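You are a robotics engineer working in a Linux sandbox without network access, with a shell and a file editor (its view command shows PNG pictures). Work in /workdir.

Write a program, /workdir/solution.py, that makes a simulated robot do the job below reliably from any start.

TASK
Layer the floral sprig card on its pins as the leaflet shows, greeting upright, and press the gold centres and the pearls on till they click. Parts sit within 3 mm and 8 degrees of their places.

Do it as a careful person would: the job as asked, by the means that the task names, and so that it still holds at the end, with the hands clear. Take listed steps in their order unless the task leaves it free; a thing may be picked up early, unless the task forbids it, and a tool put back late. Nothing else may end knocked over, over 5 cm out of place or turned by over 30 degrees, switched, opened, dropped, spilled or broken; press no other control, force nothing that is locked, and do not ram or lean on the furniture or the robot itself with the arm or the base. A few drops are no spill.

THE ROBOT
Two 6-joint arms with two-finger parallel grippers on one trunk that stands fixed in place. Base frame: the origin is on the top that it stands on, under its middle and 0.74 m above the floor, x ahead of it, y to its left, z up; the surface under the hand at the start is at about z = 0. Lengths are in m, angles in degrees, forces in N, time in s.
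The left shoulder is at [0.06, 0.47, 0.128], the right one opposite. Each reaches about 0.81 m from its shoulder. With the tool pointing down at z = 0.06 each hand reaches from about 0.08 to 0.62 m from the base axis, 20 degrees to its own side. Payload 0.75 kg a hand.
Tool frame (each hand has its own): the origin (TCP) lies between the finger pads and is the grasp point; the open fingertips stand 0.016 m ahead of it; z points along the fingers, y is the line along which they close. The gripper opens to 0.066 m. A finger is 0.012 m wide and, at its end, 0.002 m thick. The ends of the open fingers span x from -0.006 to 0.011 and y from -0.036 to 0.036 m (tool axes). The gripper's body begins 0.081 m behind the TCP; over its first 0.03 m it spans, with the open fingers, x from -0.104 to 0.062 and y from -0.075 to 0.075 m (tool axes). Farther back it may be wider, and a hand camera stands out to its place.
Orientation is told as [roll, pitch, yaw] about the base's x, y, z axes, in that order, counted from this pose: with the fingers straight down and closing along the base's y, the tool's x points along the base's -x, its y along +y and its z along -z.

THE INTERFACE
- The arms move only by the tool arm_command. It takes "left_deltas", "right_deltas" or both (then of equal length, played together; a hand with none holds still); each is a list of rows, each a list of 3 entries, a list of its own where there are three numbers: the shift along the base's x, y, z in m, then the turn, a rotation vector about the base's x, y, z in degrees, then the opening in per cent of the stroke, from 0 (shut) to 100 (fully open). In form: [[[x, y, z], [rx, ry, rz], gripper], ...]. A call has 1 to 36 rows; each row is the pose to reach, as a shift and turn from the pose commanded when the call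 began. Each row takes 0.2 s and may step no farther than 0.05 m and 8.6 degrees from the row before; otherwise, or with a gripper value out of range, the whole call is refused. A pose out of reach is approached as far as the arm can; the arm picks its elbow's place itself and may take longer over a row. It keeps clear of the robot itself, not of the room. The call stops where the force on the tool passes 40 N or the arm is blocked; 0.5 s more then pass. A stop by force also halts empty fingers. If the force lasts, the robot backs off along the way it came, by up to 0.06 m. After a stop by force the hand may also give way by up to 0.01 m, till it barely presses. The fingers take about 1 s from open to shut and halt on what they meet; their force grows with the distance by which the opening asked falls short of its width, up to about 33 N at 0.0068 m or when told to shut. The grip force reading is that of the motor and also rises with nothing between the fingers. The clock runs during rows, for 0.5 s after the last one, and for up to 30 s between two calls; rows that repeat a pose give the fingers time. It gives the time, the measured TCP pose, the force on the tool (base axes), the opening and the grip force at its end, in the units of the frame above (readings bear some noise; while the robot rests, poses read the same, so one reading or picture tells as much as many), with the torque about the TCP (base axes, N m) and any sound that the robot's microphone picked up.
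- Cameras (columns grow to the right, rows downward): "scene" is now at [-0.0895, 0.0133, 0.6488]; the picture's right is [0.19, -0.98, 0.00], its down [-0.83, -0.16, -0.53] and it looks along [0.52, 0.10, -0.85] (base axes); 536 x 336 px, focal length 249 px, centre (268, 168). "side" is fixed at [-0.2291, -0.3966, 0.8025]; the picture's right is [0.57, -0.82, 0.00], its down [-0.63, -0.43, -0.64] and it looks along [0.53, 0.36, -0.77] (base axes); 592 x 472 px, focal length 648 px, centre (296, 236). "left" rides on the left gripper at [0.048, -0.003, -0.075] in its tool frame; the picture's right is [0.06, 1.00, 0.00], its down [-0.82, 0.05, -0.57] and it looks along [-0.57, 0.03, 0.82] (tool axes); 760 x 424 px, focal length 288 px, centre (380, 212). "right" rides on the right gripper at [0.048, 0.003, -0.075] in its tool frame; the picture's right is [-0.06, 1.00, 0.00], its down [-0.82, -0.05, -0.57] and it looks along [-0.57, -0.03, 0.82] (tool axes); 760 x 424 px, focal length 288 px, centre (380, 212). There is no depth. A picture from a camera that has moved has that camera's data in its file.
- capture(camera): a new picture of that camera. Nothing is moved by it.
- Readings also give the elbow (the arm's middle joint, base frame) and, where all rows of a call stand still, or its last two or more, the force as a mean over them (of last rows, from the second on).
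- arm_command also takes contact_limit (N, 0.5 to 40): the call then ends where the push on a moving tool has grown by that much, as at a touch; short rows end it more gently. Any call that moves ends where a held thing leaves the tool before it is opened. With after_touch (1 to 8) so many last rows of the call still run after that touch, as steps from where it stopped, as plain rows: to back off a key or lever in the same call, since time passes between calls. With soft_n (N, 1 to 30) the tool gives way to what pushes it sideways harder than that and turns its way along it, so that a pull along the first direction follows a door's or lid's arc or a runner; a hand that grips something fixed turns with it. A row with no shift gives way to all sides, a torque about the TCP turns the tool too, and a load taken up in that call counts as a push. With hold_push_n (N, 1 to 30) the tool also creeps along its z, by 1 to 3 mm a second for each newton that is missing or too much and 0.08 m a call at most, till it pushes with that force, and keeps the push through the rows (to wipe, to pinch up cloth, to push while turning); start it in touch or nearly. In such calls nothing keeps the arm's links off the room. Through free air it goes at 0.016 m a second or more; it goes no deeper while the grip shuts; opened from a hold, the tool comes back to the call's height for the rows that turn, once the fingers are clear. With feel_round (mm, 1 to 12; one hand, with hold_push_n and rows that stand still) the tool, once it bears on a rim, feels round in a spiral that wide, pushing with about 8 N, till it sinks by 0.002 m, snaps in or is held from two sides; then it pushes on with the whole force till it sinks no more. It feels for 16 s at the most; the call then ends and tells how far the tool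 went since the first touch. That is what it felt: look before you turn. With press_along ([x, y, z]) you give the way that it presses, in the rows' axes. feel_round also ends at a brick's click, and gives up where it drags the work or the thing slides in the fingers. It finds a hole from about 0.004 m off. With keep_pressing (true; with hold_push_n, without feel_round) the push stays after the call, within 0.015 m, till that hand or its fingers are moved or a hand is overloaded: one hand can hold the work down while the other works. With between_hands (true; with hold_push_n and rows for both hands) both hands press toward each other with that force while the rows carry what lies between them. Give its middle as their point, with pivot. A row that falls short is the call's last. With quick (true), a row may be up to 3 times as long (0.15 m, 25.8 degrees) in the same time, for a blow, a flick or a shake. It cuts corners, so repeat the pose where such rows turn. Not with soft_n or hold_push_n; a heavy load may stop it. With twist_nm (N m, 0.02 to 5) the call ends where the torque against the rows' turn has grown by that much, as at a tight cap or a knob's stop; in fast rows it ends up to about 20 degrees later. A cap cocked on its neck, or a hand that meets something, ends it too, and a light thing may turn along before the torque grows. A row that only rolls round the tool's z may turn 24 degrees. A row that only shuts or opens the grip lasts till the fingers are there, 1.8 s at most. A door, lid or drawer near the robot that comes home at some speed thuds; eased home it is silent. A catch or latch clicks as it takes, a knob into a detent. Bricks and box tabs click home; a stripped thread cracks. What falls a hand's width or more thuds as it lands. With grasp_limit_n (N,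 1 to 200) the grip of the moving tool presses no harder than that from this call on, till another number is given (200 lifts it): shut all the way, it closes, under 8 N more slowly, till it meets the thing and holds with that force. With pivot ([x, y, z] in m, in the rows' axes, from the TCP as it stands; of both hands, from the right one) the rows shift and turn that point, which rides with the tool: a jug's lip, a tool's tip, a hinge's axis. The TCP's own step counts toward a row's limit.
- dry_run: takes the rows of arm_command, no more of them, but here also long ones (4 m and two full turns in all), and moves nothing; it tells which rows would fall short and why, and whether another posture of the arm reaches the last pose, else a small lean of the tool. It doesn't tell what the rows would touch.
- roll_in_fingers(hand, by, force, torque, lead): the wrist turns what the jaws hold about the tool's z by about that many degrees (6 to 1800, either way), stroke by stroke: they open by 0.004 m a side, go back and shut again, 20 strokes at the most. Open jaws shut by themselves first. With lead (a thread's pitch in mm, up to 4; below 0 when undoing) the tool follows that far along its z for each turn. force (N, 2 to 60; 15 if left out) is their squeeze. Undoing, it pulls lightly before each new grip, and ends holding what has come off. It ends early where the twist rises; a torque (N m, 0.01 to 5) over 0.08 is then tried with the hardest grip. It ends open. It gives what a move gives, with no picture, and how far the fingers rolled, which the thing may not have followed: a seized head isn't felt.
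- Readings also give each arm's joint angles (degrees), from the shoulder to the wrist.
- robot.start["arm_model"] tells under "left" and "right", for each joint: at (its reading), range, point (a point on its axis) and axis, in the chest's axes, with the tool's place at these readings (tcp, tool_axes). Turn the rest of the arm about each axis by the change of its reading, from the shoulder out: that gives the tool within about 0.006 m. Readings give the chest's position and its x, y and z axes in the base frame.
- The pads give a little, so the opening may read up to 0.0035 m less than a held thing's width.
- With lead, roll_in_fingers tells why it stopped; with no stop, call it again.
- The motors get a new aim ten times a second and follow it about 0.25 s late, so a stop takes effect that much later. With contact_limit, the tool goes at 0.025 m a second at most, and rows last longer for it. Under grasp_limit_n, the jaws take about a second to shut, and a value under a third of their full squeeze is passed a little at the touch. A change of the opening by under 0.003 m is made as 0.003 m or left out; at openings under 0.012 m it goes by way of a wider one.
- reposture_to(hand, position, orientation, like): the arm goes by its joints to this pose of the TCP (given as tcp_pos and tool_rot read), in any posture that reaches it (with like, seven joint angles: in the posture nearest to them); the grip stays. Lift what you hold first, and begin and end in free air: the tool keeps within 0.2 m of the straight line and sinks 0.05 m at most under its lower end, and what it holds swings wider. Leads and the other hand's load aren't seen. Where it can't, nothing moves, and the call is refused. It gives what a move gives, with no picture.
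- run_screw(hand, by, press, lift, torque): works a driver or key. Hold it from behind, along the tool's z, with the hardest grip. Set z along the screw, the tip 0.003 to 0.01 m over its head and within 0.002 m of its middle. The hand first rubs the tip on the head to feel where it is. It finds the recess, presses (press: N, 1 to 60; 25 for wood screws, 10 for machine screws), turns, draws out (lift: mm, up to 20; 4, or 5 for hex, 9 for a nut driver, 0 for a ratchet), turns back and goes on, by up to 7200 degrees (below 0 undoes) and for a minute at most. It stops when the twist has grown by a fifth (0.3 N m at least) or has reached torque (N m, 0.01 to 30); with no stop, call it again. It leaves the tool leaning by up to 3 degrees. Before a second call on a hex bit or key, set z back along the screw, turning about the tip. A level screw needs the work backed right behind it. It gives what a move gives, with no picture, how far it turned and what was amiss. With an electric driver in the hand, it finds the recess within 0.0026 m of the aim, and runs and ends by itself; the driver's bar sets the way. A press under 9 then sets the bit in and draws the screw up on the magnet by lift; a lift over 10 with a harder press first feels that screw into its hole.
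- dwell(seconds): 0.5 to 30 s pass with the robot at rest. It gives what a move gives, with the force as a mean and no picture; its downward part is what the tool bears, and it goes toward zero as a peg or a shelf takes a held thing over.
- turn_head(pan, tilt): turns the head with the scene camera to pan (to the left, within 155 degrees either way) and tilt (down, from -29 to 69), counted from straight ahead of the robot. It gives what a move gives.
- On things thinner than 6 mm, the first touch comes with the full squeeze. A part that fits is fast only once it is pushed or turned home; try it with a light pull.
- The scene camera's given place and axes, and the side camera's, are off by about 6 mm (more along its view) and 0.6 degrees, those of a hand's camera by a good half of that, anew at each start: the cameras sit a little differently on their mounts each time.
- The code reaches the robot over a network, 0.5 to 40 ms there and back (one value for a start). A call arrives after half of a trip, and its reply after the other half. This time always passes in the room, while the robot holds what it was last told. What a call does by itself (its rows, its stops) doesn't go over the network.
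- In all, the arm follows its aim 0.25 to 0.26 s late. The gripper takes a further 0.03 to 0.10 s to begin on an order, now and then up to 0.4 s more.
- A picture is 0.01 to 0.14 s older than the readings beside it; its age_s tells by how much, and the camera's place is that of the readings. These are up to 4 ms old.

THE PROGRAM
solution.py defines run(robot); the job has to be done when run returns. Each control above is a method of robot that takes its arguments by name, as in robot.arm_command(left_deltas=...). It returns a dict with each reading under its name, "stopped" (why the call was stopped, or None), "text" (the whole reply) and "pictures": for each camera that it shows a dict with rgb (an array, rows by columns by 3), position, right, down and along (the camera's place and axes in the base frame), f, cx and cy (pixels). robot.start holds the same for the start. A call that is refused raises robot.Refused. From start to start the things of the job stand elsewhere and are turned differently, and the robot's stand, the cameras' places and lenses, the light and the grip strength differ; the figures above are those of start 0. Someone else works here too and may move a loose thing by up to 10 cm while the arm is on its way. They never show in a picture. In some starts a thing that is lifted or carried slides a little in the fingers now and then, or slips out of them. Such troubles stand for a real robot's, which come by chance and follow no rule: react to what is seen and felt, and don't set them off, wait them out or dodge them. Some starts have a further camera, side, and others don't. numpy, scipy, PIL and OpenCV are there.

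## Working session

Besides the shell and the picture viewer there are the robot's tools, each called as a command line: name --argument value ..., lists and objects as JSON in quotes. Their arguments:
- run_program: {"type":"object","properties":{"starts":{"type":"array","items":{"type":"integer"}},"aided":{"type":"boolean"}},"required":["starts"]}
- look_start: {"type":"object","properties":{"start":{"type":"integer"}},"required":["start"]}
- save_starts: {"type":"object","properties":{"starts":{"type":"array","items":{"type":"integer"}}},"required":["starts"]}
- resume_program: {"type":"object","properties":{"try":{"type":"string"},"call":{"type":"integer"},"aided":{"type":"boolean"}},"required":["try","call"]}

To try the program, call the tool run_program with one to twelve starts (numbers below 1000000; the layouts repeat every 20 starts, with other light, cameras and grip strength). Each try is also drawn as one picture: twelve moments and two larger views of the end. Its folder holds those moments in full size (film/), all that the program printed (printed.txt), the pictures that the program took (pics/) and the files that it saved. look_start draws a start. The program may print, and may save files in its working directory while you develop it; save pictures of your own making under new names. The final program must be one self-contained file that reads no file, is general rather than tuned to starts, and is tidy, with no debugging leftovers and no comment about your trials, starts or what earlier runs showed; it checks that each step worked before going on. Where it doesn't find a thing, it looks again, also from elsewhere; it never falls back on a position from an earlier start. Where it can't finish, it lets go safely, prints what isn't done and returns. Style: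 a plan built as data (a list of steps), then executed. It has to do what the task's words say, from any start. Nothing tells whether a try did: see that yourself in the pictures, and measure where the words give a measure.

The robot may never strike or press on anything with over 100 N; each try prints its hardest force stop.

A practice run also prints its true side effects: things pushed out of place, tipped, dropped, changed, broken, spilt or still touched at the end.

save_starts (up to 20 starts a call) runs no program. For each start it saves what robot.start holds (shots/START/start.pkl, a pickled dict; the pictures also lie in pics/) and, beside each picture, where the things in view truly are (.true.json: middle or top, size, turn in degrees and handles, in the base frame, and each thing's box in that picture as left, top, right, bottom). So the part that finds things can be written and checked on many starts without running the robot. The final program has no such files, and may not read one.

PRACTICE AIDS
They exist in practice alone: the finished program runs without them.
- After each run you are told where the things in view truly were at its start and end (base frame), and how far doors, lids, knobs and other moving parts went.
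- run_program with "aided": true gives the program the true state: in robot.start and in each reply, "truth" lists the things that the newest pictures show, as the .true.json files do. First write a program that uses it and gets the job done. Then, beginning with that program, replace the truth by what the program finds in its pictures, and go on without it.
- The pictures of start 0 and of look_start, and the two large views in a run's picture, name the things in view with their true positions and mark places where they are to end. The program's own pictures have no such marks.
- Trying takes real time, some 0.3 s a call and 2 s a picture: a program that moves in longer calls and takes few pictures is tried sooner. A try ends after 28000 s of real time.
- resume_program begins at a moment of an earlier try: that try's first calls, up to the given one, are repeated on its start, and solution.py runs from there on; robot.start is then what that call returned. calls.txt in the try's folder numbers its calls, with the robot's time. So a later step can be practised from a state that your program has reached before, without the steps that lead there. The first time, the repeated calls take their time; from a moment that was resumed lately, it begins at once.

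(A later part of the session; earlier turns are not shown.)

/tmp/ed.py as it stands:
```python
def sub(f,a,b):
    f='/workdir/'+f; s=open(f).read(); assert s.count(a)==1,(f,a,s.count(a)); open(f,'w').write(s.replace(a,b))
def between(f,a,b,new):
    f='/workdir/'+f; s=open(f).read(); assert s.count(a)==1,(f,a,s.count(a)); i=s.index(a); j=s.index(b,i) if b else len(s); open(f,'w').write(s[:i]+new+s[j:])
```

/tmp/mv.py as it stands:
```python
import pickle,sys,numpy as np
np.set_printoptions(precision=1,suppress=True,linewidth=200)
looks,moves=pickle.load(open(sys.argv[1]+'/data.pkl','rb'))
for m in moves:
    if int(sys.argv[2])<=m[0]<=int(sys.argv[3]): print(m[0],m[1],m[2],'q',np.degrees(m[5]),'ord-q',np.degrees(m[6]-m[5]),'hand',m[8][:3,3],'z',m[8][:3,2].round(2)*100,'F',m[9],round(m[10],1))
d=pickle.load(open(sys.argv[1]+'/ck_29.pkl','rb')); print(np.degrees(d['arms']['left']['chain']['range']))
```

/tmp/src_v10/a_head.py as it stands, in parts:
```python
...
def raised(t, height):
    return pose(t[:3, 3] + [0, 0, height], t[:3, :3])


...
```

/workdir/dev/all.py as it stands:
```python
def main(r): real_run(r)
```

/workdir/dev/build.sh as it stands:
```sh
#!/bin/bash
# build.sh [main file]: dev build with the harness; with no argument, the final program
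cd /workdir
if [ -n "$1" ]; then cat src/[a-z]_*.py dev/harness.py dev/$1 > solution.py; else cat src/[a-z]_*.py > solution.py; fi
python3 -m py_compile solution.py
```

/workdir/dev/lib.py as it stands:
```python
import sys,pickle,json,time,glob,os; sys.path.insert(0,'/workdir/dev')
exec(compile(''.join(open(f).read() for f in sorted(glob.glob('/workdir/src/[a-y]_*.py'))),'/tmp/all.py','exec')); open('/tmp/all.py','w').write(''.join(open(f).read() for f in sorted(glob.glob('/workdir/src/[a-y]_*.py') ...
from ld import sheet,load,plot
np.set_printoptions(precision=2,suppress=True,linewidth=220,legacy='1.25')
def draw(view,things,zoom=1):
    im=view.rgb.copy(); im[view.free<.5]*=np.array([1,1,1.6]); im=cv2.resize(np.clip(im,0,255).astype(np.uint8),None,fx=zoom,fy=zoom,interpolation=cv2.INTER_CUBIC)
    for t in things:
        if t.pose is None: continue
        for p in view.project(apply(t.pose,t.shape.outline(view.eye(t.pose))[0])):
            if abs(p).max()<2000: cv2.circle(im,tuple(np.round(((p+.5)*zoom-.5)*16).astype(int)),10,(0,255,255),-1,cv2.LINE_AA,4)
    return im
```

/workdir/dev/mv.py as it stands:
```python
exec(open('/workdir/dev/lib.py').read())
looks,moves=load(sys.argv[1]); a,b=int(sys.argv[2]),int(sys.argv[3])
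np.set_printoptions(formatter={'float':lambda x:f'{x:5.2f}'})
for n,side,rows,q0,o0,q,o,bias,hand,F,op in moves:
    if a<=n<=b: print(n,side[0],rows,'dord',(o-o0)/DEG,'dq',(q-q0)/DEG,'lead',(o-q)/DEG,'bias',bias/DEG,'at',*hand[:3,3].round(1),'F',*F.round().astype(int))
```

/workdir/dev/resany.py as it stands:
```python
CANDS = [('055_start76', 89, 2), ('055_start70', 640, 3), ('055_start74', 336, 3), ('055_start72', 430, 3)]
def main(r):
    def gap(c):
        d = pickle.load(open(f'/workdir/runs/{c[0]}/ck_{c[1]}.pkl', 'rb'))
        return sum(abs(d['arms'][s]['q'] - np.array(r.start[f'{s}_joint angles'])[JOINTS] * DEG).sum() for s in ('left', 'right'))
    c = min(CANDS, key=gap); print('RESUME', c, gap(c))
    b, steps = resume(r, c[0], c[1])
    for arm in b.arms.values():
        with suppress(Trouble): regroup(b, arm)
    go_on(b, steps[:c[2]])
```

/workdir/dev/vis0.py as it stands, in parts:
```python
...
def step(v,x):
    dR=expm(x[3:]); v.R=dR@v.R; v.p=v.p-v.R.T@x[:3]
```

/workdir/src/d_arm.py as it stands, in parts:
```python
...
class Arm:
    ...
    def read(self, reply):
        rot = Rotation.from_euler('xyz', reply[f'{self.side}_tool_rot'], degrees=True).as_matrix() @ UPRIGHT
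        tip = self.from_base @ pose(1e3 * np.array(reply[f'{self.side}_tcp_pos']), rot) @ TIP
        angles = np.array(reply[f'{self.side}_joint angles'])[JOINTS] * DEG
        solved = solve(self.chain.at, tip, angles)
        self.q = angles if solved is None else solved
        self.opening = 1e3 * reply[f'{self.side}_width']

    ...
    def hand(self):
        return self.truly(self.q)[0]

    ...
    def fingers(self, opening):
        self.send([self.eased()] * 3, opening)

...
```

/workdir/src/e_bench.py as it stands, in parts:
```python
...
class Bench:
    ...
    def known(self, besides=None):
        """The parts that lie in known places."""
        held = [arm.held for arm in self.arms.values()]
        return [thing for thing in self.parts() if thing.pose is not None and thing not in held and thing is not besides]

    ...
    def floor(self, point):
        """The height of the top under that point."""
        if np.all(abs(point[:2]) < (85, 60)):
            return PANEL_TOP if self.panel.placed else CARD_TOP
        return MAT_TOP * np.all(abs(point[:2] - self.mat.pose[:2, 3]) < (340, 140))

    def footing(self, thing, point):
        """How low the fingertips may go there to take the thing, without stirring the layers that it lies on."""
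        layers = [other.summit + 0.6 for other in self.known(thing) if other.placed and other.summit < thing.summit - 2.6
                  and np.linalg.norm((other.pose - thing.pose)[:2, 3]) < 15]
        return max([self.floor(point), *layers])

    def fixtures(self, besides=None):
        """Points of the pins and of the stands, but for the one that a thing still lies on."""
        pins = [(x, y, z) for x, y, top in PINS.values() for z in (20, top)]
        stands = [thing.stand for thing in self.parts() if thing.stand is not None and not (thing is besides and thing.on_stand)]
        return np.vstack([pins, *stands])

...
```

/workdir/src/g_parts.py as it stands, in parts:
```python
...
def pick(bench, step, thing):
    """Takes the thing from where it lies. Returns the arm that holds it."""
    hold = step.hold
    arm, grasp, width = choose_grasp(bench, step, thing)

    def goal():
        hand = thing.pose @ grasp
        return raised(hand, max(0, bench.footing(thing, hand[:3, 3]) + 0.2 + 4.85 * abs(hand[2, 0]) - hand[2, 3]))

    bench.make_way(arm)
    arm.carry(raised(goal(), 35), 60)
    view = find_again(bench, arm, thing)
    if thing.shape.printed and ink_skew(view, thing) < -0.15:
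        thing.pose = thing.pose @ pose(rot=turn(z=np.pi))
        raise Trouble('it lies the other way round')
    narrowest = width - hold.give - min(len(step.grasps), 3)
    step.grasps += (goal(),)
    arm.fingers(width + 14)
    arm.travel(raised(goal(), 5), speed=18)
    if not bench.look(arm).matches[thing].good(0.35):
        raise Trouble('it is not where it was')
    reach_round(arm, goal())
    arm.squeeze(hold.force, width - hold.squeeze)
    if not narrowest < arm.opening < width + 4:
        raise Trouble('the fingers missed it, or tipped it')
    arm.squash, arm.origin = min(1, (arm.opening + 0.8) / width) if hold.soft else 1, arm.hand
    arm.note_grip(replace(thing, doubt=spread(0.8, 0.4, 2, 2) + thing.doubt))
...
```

```bash
cd /workdir; cut -c1-200 runs/059_start72/log.txt | head -60; python3 /tmp/mv.py runs/055_start74 326 337
```

```text
RESUME ('055_start72', 430, 3) 0.024765231709173212
  TROUBLE truth []
CHECKPOINT 430 step 9 clock 642.3
  look 0 call 431 r at [ 1. 22. 52.] innov [ 0.03 -0.01 -0.03] hits 327 / 381 grip [-1.7  -0.74  6.49] is [ 0.01 22.71 45.14] [  0.1  -0.5 126.3] 11 33
CHECKPOINT 431 step 9 clock 642.3
CHECKPOINT 431 step 9 clock 642.3
  look 1 call 434 r at [33. 32. 86.] innov [ 0.03  0.26 -0.11] hits 1012 / 1171
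  look 2 call 436 r at [-29.  14.  85.] innov [ 0.02 -0.02  0.12] hits 717 / 789
   locate small orange [ 0. 23.] True [ 2.4 20.8 25.2] up [0. 0. 1.] yaw 61 (1.0, 0.1) truth [] cpu 2
 grasp small orange left at [ 2.4 20.8 25.2] yaw -137 lean 0 width 27.2
  look 3 call 440 l at [-0. 22. 65.] innov [-0.26  0.16 -0.16] hits 835 / 951
   examine small orange True 53 65 moved [-0. -0.  0.] to [ 2.3 20.8 25.2] [ 0.   0.  60.3]
  look 4 call 443 l at [ 3. 21. 37.] innov [0.35 0.18 0.01] hits 612 / 711
  settle False xy [0.8 1.2] z [-5.1  1.5] rot [ 0.2 -0.5  0.1] F [-6. -2.  3.]
  settle True xy [1.2 0.4] z [ 1.5 -0.2] rot [-0.1 -0.1  0.2] F [13.  4. -3.]
  squeezed (6, -38.86554043277684) opening 0.0 pinch 0.1
small orange (orange pin): the fingers missed it, or tipped it
  TROUBLE truth []
CHECKPOINT 450 step 9 clock 674.4
  settle True xy [0.  0.5 0.8] z [8.2 7.1 2.3] rot [-0.1  0.6  0. ] F [15.  4. -3.]
CHECKPOINT 453 step 9 clock 677.4
 grasp small orange right at [ 2.3 20.8 25.2] yaw 6 lean 0 width 27.2
  look 5 call 458 r at [ 3. 21. 67.] innov [-0.02 -0.11  0.13] hits 802 / 1073
   examine small orange True 57 65 moved [-0.7  0.2 -0. ] to [ 1.6 21.  25.2] [ 0.   0.  41.7]
  look 6 call 461 r at [ 1. 19. 38.] innov [ 0.06 -0.11  0.18] hits 538 / 743
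  settle False xy [1.1 1. ] z [-6.   0.8] rot [ 0.1  0.7 -0.6] F [ 4. -1.  2.]
  settle True xy [1.  0.8] z [0.8 0.9] rot [ 0.1  0.5 -0.6] F [ 2. -0. -0.]
  squeezed (6, -38.86554043277684) opening 26.6 pinch 4.7
  settle True xy [0.  0.6 0.4 1.5 2.2 0.5] z [14.3 11.7  8.6  5.1  2.7  1.1] rot [-0.1 -0.9 -0.1] F [-5.  1. -6.]
  look 7 call 472 r at [ 3. 22. 67.] innov [ 0.13 -0.12 -0.12] hits 511 / 705 grip [-0.39 -0.78  6.67] is [ 2.8  22.72 59.88] [ 0.7  0.6 41.8] 15 70
  look 8 call 474 r at [ 1. 21. 52.] innov [0.21 0.22 0.15] hits 482 / 685 grip [-1.78  0.41  5.6 ] is [-0.33 20.69 46.19] [ 4.2  3.5 61.7] 23 74
  settle True xy [1.6 2.9 1.6 1.  0.9 0.5] z [-6.2 -5.5 -2.4  1.   1.   0.9] rot [ 0.6 -1.3  0.2] F [-1.  1. -0.]
  look 9 call 480 r at [ 3. 21. 45.] innov [-0.13  0.2   0.07] hits 489 / 626 grip [-2.86  1.04  5.84] is [ 0.06 20.56 38.84] [ 8.3  3.6 78.9] 39 73
  settle False xy [1.4 2.5 2.9 2.2 1.9 1.9 2.3] z [-0.  -0.8 -1.4 -1.6 -1.4 -1.2 -0.8] rot [-0.9 -2.6 -6.6] F [17. -6. -1.]
  look 10 call 487 r at [ 1. 21. 46.] innov [0.33 0.07 0.21] hits 389 / 483 grip [-4.35  1.27  7.94] is [-1.73 21.92 37.49] [ 7.6  1.3 64.6] 41 73
  settle False xy [3.2 2.7 1.4 1.3 1.4 0.7 1.3] z [ 0.5 -0.3 -1.2  0.3 -0.1 -0.1 -1.4] rot [ 0.1 -0.3  0.1] F [-1.  0.  1.]
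  look 11 call 494 r at [ 2. 21. 48.] innov [ 0.01 -0.2  -0.17] hits 404 / 497 grip [-4.4   1.25  8.07] is [ 0.09 21.21 39.11] [ 0.8  0.2 53.8] 41 74
  settle True xy [1.1 0.4 0.7 1.1 0.7 0.3] z [-0.  -0.8 -1.1  0.4  0.2 -0.4] rot [-0.1  0.1  0.2] F [-7.  2.  1.]
  look 12 call 501 r at [ 4. 21. 44.] innov [-0.11  0.1   0.02] hits 404 / 491 grip [-4.2   1.26  8.28] is [ 2.14 21.04 35.08] [-0.4 -0.6 54.1] 38 74
  look 13 call 503 r at [ 4. 20. 41.] innov [-0.06  0.16  0.  ] hits 395 / 479 grip [-3.88  1.31  8.23] is [ 2.93 20.63 31.82] [-3.6 -0.2 54.2] 42 74
  look 14 call 505 r at [ 5. 20. 39.] innov [-0.05 -0.29  0.01] hits 388 / 477 grip [-3.74  1.36  7.7 ] is [ 3.18 20.44 30.94] [-4.4  0.4 53.9] 39 73
   call 506 ['stopped in row 2 (right hand): the held thing left the tool; the commanded pose is now the measured one']
small orange (orange pin): the right arm was stopped: stopped in row 2 (right hand): the held thing left the tool; the commanded pose is now the measured one
  TROUBLE truth []
CHECKPOINT 506 step 9 clock 750.2
  look 15 call 507 r at [ 7. 20. 32.] innov [0.03 0.18 0.1 ] hits 272 / 419 grip [-3.74  1.36  7.7 ] is [ 5.58 20.24 22.97] [-5.4  0.  53.9] 12 64
  settle True xy [0.  1.  0.8 0.4] z [12.5  9.2  3.5 -1. ] rot [-0.2 -0.7  0. ] F [-21.   7.  -3.]
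CHECKPOINT 510 step 9 clock 753.3
  look 16 call 513 r at [ 4. 22. 51.] innov [ 0.01 -0.02  0.09] hits 351 / 465 grip [-3.74  1.36  7.7 ] is [ 2.27 22.41 42.21] [ 0.1 -0.2 54.3] 12 60
  settle True xy [1.6 0.8 0.4] z [-2.2  3.   0.2] rot [ 0.3  0.3 -0.2] F [-17.   6.  -2.]
  look 17 call 516 r at [ 4. 20. 48.] innov [ 0.09 -0.26 -0.32] hits 336 / 456 grip [-3.74  1.36  7.7 ] is [ 1.58 21.03 39.49] [ 0.1  0.3 54.2] 9 64
   call 521 ['stopped in row 5 (right hand): the held thing left the tool; the commanded pose is now the measured one']
small orange (orange pin): the right arm was stopped: stopped in row 5 (right hand): the held thing left the tool; the commanded pose is now the measured one
  TROUBLE truth []
CHECKPOINT 521 step 9 clock 767.2
  look 18 call 522 r at [ 5. 20. 49.] innov [-0.26  0.15  0.06] hits 312 / 426 grip [-3.74  1.36  7.7 ] is [ 3.43 20.77 40.2 ] [ 0.3  0.1 54.4] 7 40
CHECKPOINT 522 step 9 clock 767.2
  look 19 call 525 r at [37. 12. 85.] innov [ 0.22 -0.05  0.19] hits 884 / 1050
  look 20 call 527 r at [-22.  28.  82.] innov [-0.17  0.16 -0.04] hits 757 / 914
   locate small orange [ 3. 21.] True [ 8.7 19.7 29.7] up [ 0.51 -0.27  0.82] yaw 50 (1, 3) truth [] cpu 3
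326 right 5 q [ 73.2  42.1  58.1  -0.2  84.7 -34.3] ord-q [ 0.  -0.4 -0.6  0.1  0.1 -0.1] hand [-42.3   5.7  41.2] z [   9.    3. -100.] F [ 5.  -2.2  2.9] 29.0
327 right 5 q [ 73.2  41.8  58.   -0.3  84.3 -34.4] ord-q [ 0.1 -2.  -0.5  0.1  0.3 -0. ] hand [-44.3   7.   44.2] z [   7.    4. -100.] F [-19.    6.   -1.3] 29.0
328 right 3 q [ 73.2  41.8  58.   -0.2  85.3 -34.2] ord-q [ 0.  -1.5 -0.4  0.  -0.1 -0.2] hand [-41.    5.3  44.7] z [   9.    3. -100.] F [ 1.8 -0.5 -3.2] 36.0
329 right 3 q [ 73.2  41.9  57.9  -0.2  85.5 -34.2] ord-q [ 0.  -1.5 -0.4 -0.  -0.1 -0.2] hand [-40.6   5.1  44.9] z [   9.    3. -100.] F [-8.5  2.4  0. ] 21.3
331 right 2 q [ 73.4  41.5  58.   -0.2  85.5 -34.2] ord-q [-0.1 -2.1 -0.5 -0.   0.1 -0.1] hand [-41.    3.8  47. ] z [   9.    3. -100.] F [-15.3   4.2   0.3] 1.8
332 right 2 q [ 73.3  41.3  58.   -0.5  85.5 -34.3] ord-q [ 0.1 -2.2 -0.4 -0.3  0.  -0.1] hand [-40.9   5.8  49.4] z [   9.    4. -100.] F [-10.4   3.4  -4.4] 0.0
334 right 34 q [ 69.2  35.7  68.3   9.4  75.2 103.1] ord-q [ 0.1 -0.2 -0.2  0.2 -0.  -0.1] hand [-42.4   3.2  48.2] z [  -6.   -8. -100.] F [-2.6  1.3  5.9] 0.0
[[-175.  175.]
 [-104.   70.]
 [   2.  178.]
 [-175.  175.]
 [-105.  126.]
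 [-175.  175.]]
```

```bash
cd /workdir; python3 dev/show.py 055_start74 79 80 81 83 raw=1 cols=2; ls -la v/s.png
```

```text
-rw-r--r-- 1 agent agent 1770567 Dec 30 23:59 v/s.png
```

View /workdir/v/s.png

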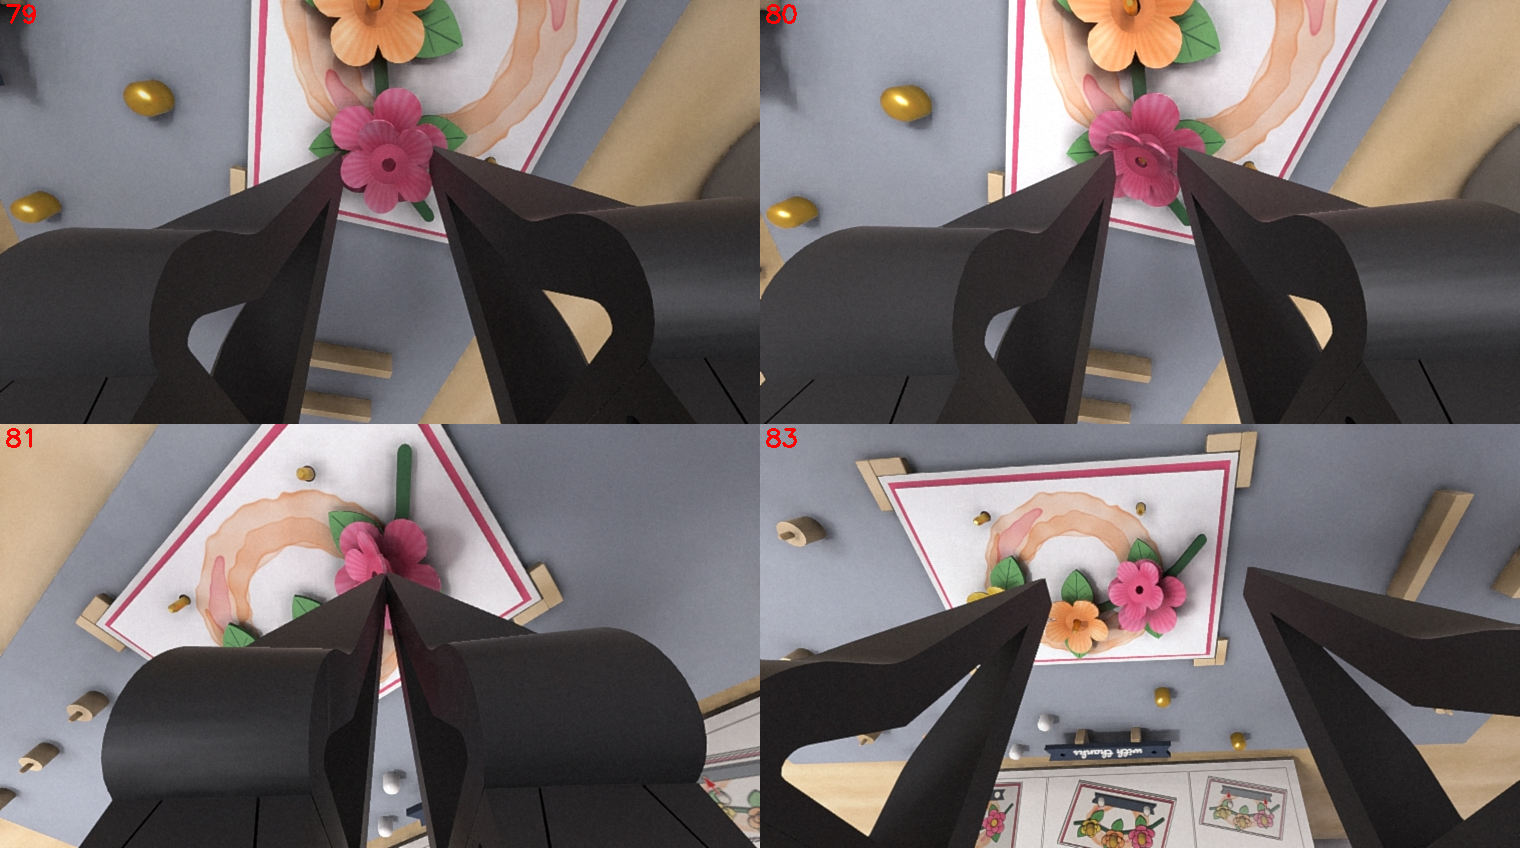

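```bash
cd /workdir; cat > /tmp/e2.py <<'E'
exec(open('/tmp/ed.py').read())
between('src/e_bench.py','    def footing(','    def fixtures(','''    def layers_under(self, thing):
        """The laid parts that the thing lies on."""
        return [other for other in self.known(thing) if other.placed and other is not self.panel
                and other.summit < thing.summit - 2.6 and np.linalg.norm((other.pose - thing.pose)[:2, 3]) < 15]

''')
sub('src/g_parts.py','''        return raised(hand, max(0, bench.footing(thing, hand[:3, 3]) + 0.2 + 4.85 * abs(hand[2, 0]) - hand[2, 3]))
''','''        lowest = max([bench.floor(hand[:3, 3]), *(layer.summit - 0.4 for layer in layers)])
        return raised(hand, max(0, lowest + 0.2 + 4.85 * abs(hand[2, 0]) - hand[2, 3]))
''')
sub('src/g_parts.py','''    hold = step.hold
    arm, grasp, width = choose''','''    hold, layers = step.hold, bench.layers_under(thing)
    arm, grasp, width = choose''')
sub('src/g_parts.py','''    arm.fingers(width + 14)
''','''    arm.fingers(width + (7 if layers else 14))
''')
E
python3 /tmp/e2.py; sed -i "s/('055_start74', 336, 3)/('055_start74', 329, 1)/; s/('055_start72', 430, 3)/('055_start72', 430, 1)/" dev/resany.py; dev/build.sh resany.py; python3 dev/lint.py; tail -32 runs/059_start72/log.txt | cut -c1-180 | head -5;  sed -n '60,85p' runs/059_start72/log.txt | cut -c1-180
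```

```text
undefined self in top
unused globals set()
unused attrs set()
unknown attrs set()
lines 2007 long []
   examine small yellow True 56 65 moved [ 0.2 -0.1 -0.6] to [46.2  7.9 25. ] [  0.7  -0.3 144.1]
  look 36 call 594 r at [48.  6. 62.] innov [-0.02 -0.05  0.01] hits 628 / 716
PLACED small yellow [ 0.2 -0.1 -0.6] 0.1 truth []
CHECKPOINT 594 step 11 clock 859.4
 grasp centre 3 left at [-101.   171.4    9. ] yaw -163 lean 0 width 12.5
   locate small orange [ 3. 21.] True [ 8.7 19.7 29.7] up [ 0.51 -0.27  0.82] yaw 50 (1, 3) truth [] cpu 3
 grasp small orange right at [ 8.7 19.7 29.7] yaw -40 lean 0 width 27.2
  look 21 call 529 r at [10. 18. 70.] innov [-0.88 -0.57  0.47] hits 680 / 937
   examine small orange True 59 65 moved [0. 0. 0.] to [ 8.7 19.7 30.1] [34.4  7.3 51.6]
  look 22 call 532 r at [11. 19. 40.] innov [ 0.57 -0.23 -0.25] hits 548 / 824
  settle False xy [0.9 1.5] z [-5.5 -0.2] rot [-0.3  0.4  0.6] F [-2. -1.  2.]
  settle True xy [1.5 0.4] z [-0.2  0.1] rot [-0.1  0.2  0.3] F [-4. -0.  0.]
  squeezed (6, -38.86554043277683) opening 25.1 pinch 5.3
  settle True xy [0.  2.2 2.  1.2 1.7 1.4] z [9.4 7.  6.7 4.9 4.  2.3] rot [ 0.1 -0.3  0.4] F [-6.  3. -4.]
  look 23 call 544 r at [16. 18. 59.] innov [ 0.01  0.01 -0.03] hits 618 / 828 grip [0.32 1.07 4.71] is [13.58 17.86 54.87] [34.9  8.9 51.6] 60 71
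  look 24 call 546 r at [ 1. 21. 49.] innov [ 0.09 -0.3  -0.04] hits 557 / 689 grip [0.17 1.03 4.9 ] is [ 1.55 20.92 43.68] [  1.2   0.  125.8] 49 72
  settle True xy [0.6 2.3 0.6] z [-3.7  3.7 -0.6] rot [ 0.9 -0.4  0.1] F [-13.   4.  -3.]
  look 25 call 549 r at [ 0. 21. 45.] innov [-0.1   0.01 -0.04] hits 550 / 680 grip [0.04 1.03 5.03] is [ 0.84 20.65 40.43] [  1.9   0.  126. ] 47 72
  settle True xy [0.7 0.2 0.7 0.8 0.4 0.3] z [-0.4 -1.4  0.1  0.6  0.4  0.4] rot [ 1.3 -1.  -0.1] F [-7.  2.  2.]
  look 26 call 556 r at [ 1. 22. 39.] innov [-0.07 -0.05 -0.13] hits 544 / 673 grip [-0.29  1.02  5.17] is [ 1.48 20.81 33.39] [  4.3  -0.6 125.9] 46 72
  look 27 call 558 r at [ 2. 22. 35.] innov [0.04 0.06 0.27] hits 556 / 675 grip [-0.61  1.01  5.53] is [ 1.98 20.55 29.58] [  5.1   0.  126.2] 57 72
  settle True xy [0.  0.4 1.1] z [6.  3.2 0.9] rot [0.  0.1 0. ] F [-7.  3. -6.]
   examine small orange True 57 65 moved [ 0.1 -0.2 -0.4] to [ 2.1 20.8 25.2] [ -0.    0.6 125.8]
  look 28 call 564 r at [ 4. 19. 67.] innov [-0.26 -0.01 -0.15] hits 811 / 956
PLACED small orange [ 0.1 -0.2 -0.4] -0.2 truth []
CHECKPOINT 564 step 10 clock 821.1
 grasp small yellow right at [144.6  46.8  21. ] yaw -18 lean 0 width 23.9
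  look 29 call 566 r at [144.  48.  60.] innov [-0.31  0.1   0.01] hits 908 / 1088
   examine small yellow True 65 65 moved [ 0. -0.  0.] to [144.6  46.8  21. ] [0. 0. 0.]
  look 30 call 569 r at [145.  48.  30.] innov [ 0.03 -0.18  0.1 ] hits 422 / 496
  settle False xy [0.6 1. ] z [-6.1  1.2] rot [0.4 0.7 0.2] F [-3.  2.  3.]
```

resume_program --try "055_start72" --call 430

```text
start 72: the program ran to its end; ended at 692 s after 39 calls; force stops 0; side effects: none; picture: runs/060_start72/film.png
truly, at the start (base frame, m): inked panel middle [0.198, 0.22, 0.024], turned -90.0 degrees; sprig stem middle [0.325, 0.223, 0.023], turned -90.0 degrees; leaf pair middle [0.343, -0.305, 0.022], turned -90.0 degrees; large pink blossom middle [0.255, -0.227, 0.026], turned -90.0 degrees; small pink blossom middle [0.167, -0.156, 0.025], turned -90.0 degrees; leaf pair middle [0.255, -0.305, 0.022], turned -90.0 degrees; large orange blossom middle [0.167, -0.227, 0.026], turned -90.0 degrees; small orange blossom middle [0.343, -0.156, 0.025], turned -90.0 degrees; leaf pair middle [0.167, -0.305, 0.022], turned -90.0 degrees; large yellow blossom middle [0.343, -0.227, 0.026], turned -90.0 degrees; small yellow blossom middle [0.255, -0.156, 0.025], turned -90.0 degrees; greeting banner middle [0.366, -0.01, 0.025], turned -90.0 degrees; gold flower centre middle [0.374, 0.195, 0.016], turned -47.0 degrees; gold flower centre middle [0.379, 0.091, 0.016], turned 177.0 degrees; gold flower centre middle [0.31, -0.01, 0.016], turned -90.0 degrees; white pearl middle [0.386, -0.22, 0.015], turned 177.0 degrees
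truly, at the end (base frame, m): inked panel middle [0.207, -0.01, 0.015], turned -90.0 degrees; sprig stem middle [0.208, -0.01, 0.018], turned -90.0 degrees; leaf pair middle [0.212, 0.032, 0.02], turned -163.0 degrees; large pink blossom middle [0.213, 0.031, 0.026], turned -90.0 degrees; small pink blossom middle [0.213, 0.031, 0.029], turned -54.0 degrees; leaf pair middle [0.229, -0.013, 0.02], turned 172.0 degrees; large orange blossom middle [0.229, -0.014, 0.026], turned -73.0 degrees; small orange blossom middle [0.228, -0.014, 0.029], turned -110.0 degrees; leaf pair middle [0.215, -0.057, 0.02], turned -26.0 degrees; large yellow blossom middle [0.216, -0.058, 0.026], turned -54.0 degrees; small yellow blossom middle [0.254, -0.156, 0.025], turned -90.0 degrees; greeting banner middle [0.366, -0.01, 0.025], turned -90.0 degrees; gold flower centre middle [0.374, 0.195, 0.016], turned -47.0 degrees; gold flower centre middle [0.379, 0.091, 0.016], turned 177.0 degrees; white pearl middle [0.386, -0.22, 0.015], turned 177.0 degrees; white pearl middle [0.387, 0.019, 0.015], turned -108.0 degrees
calls 469 pics 11 real 94 cpu 5
```

```bash
cd /workdir; cp -r src /tmp/src_v11; dev/build.sh all.py
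```

```text
(no output)
```

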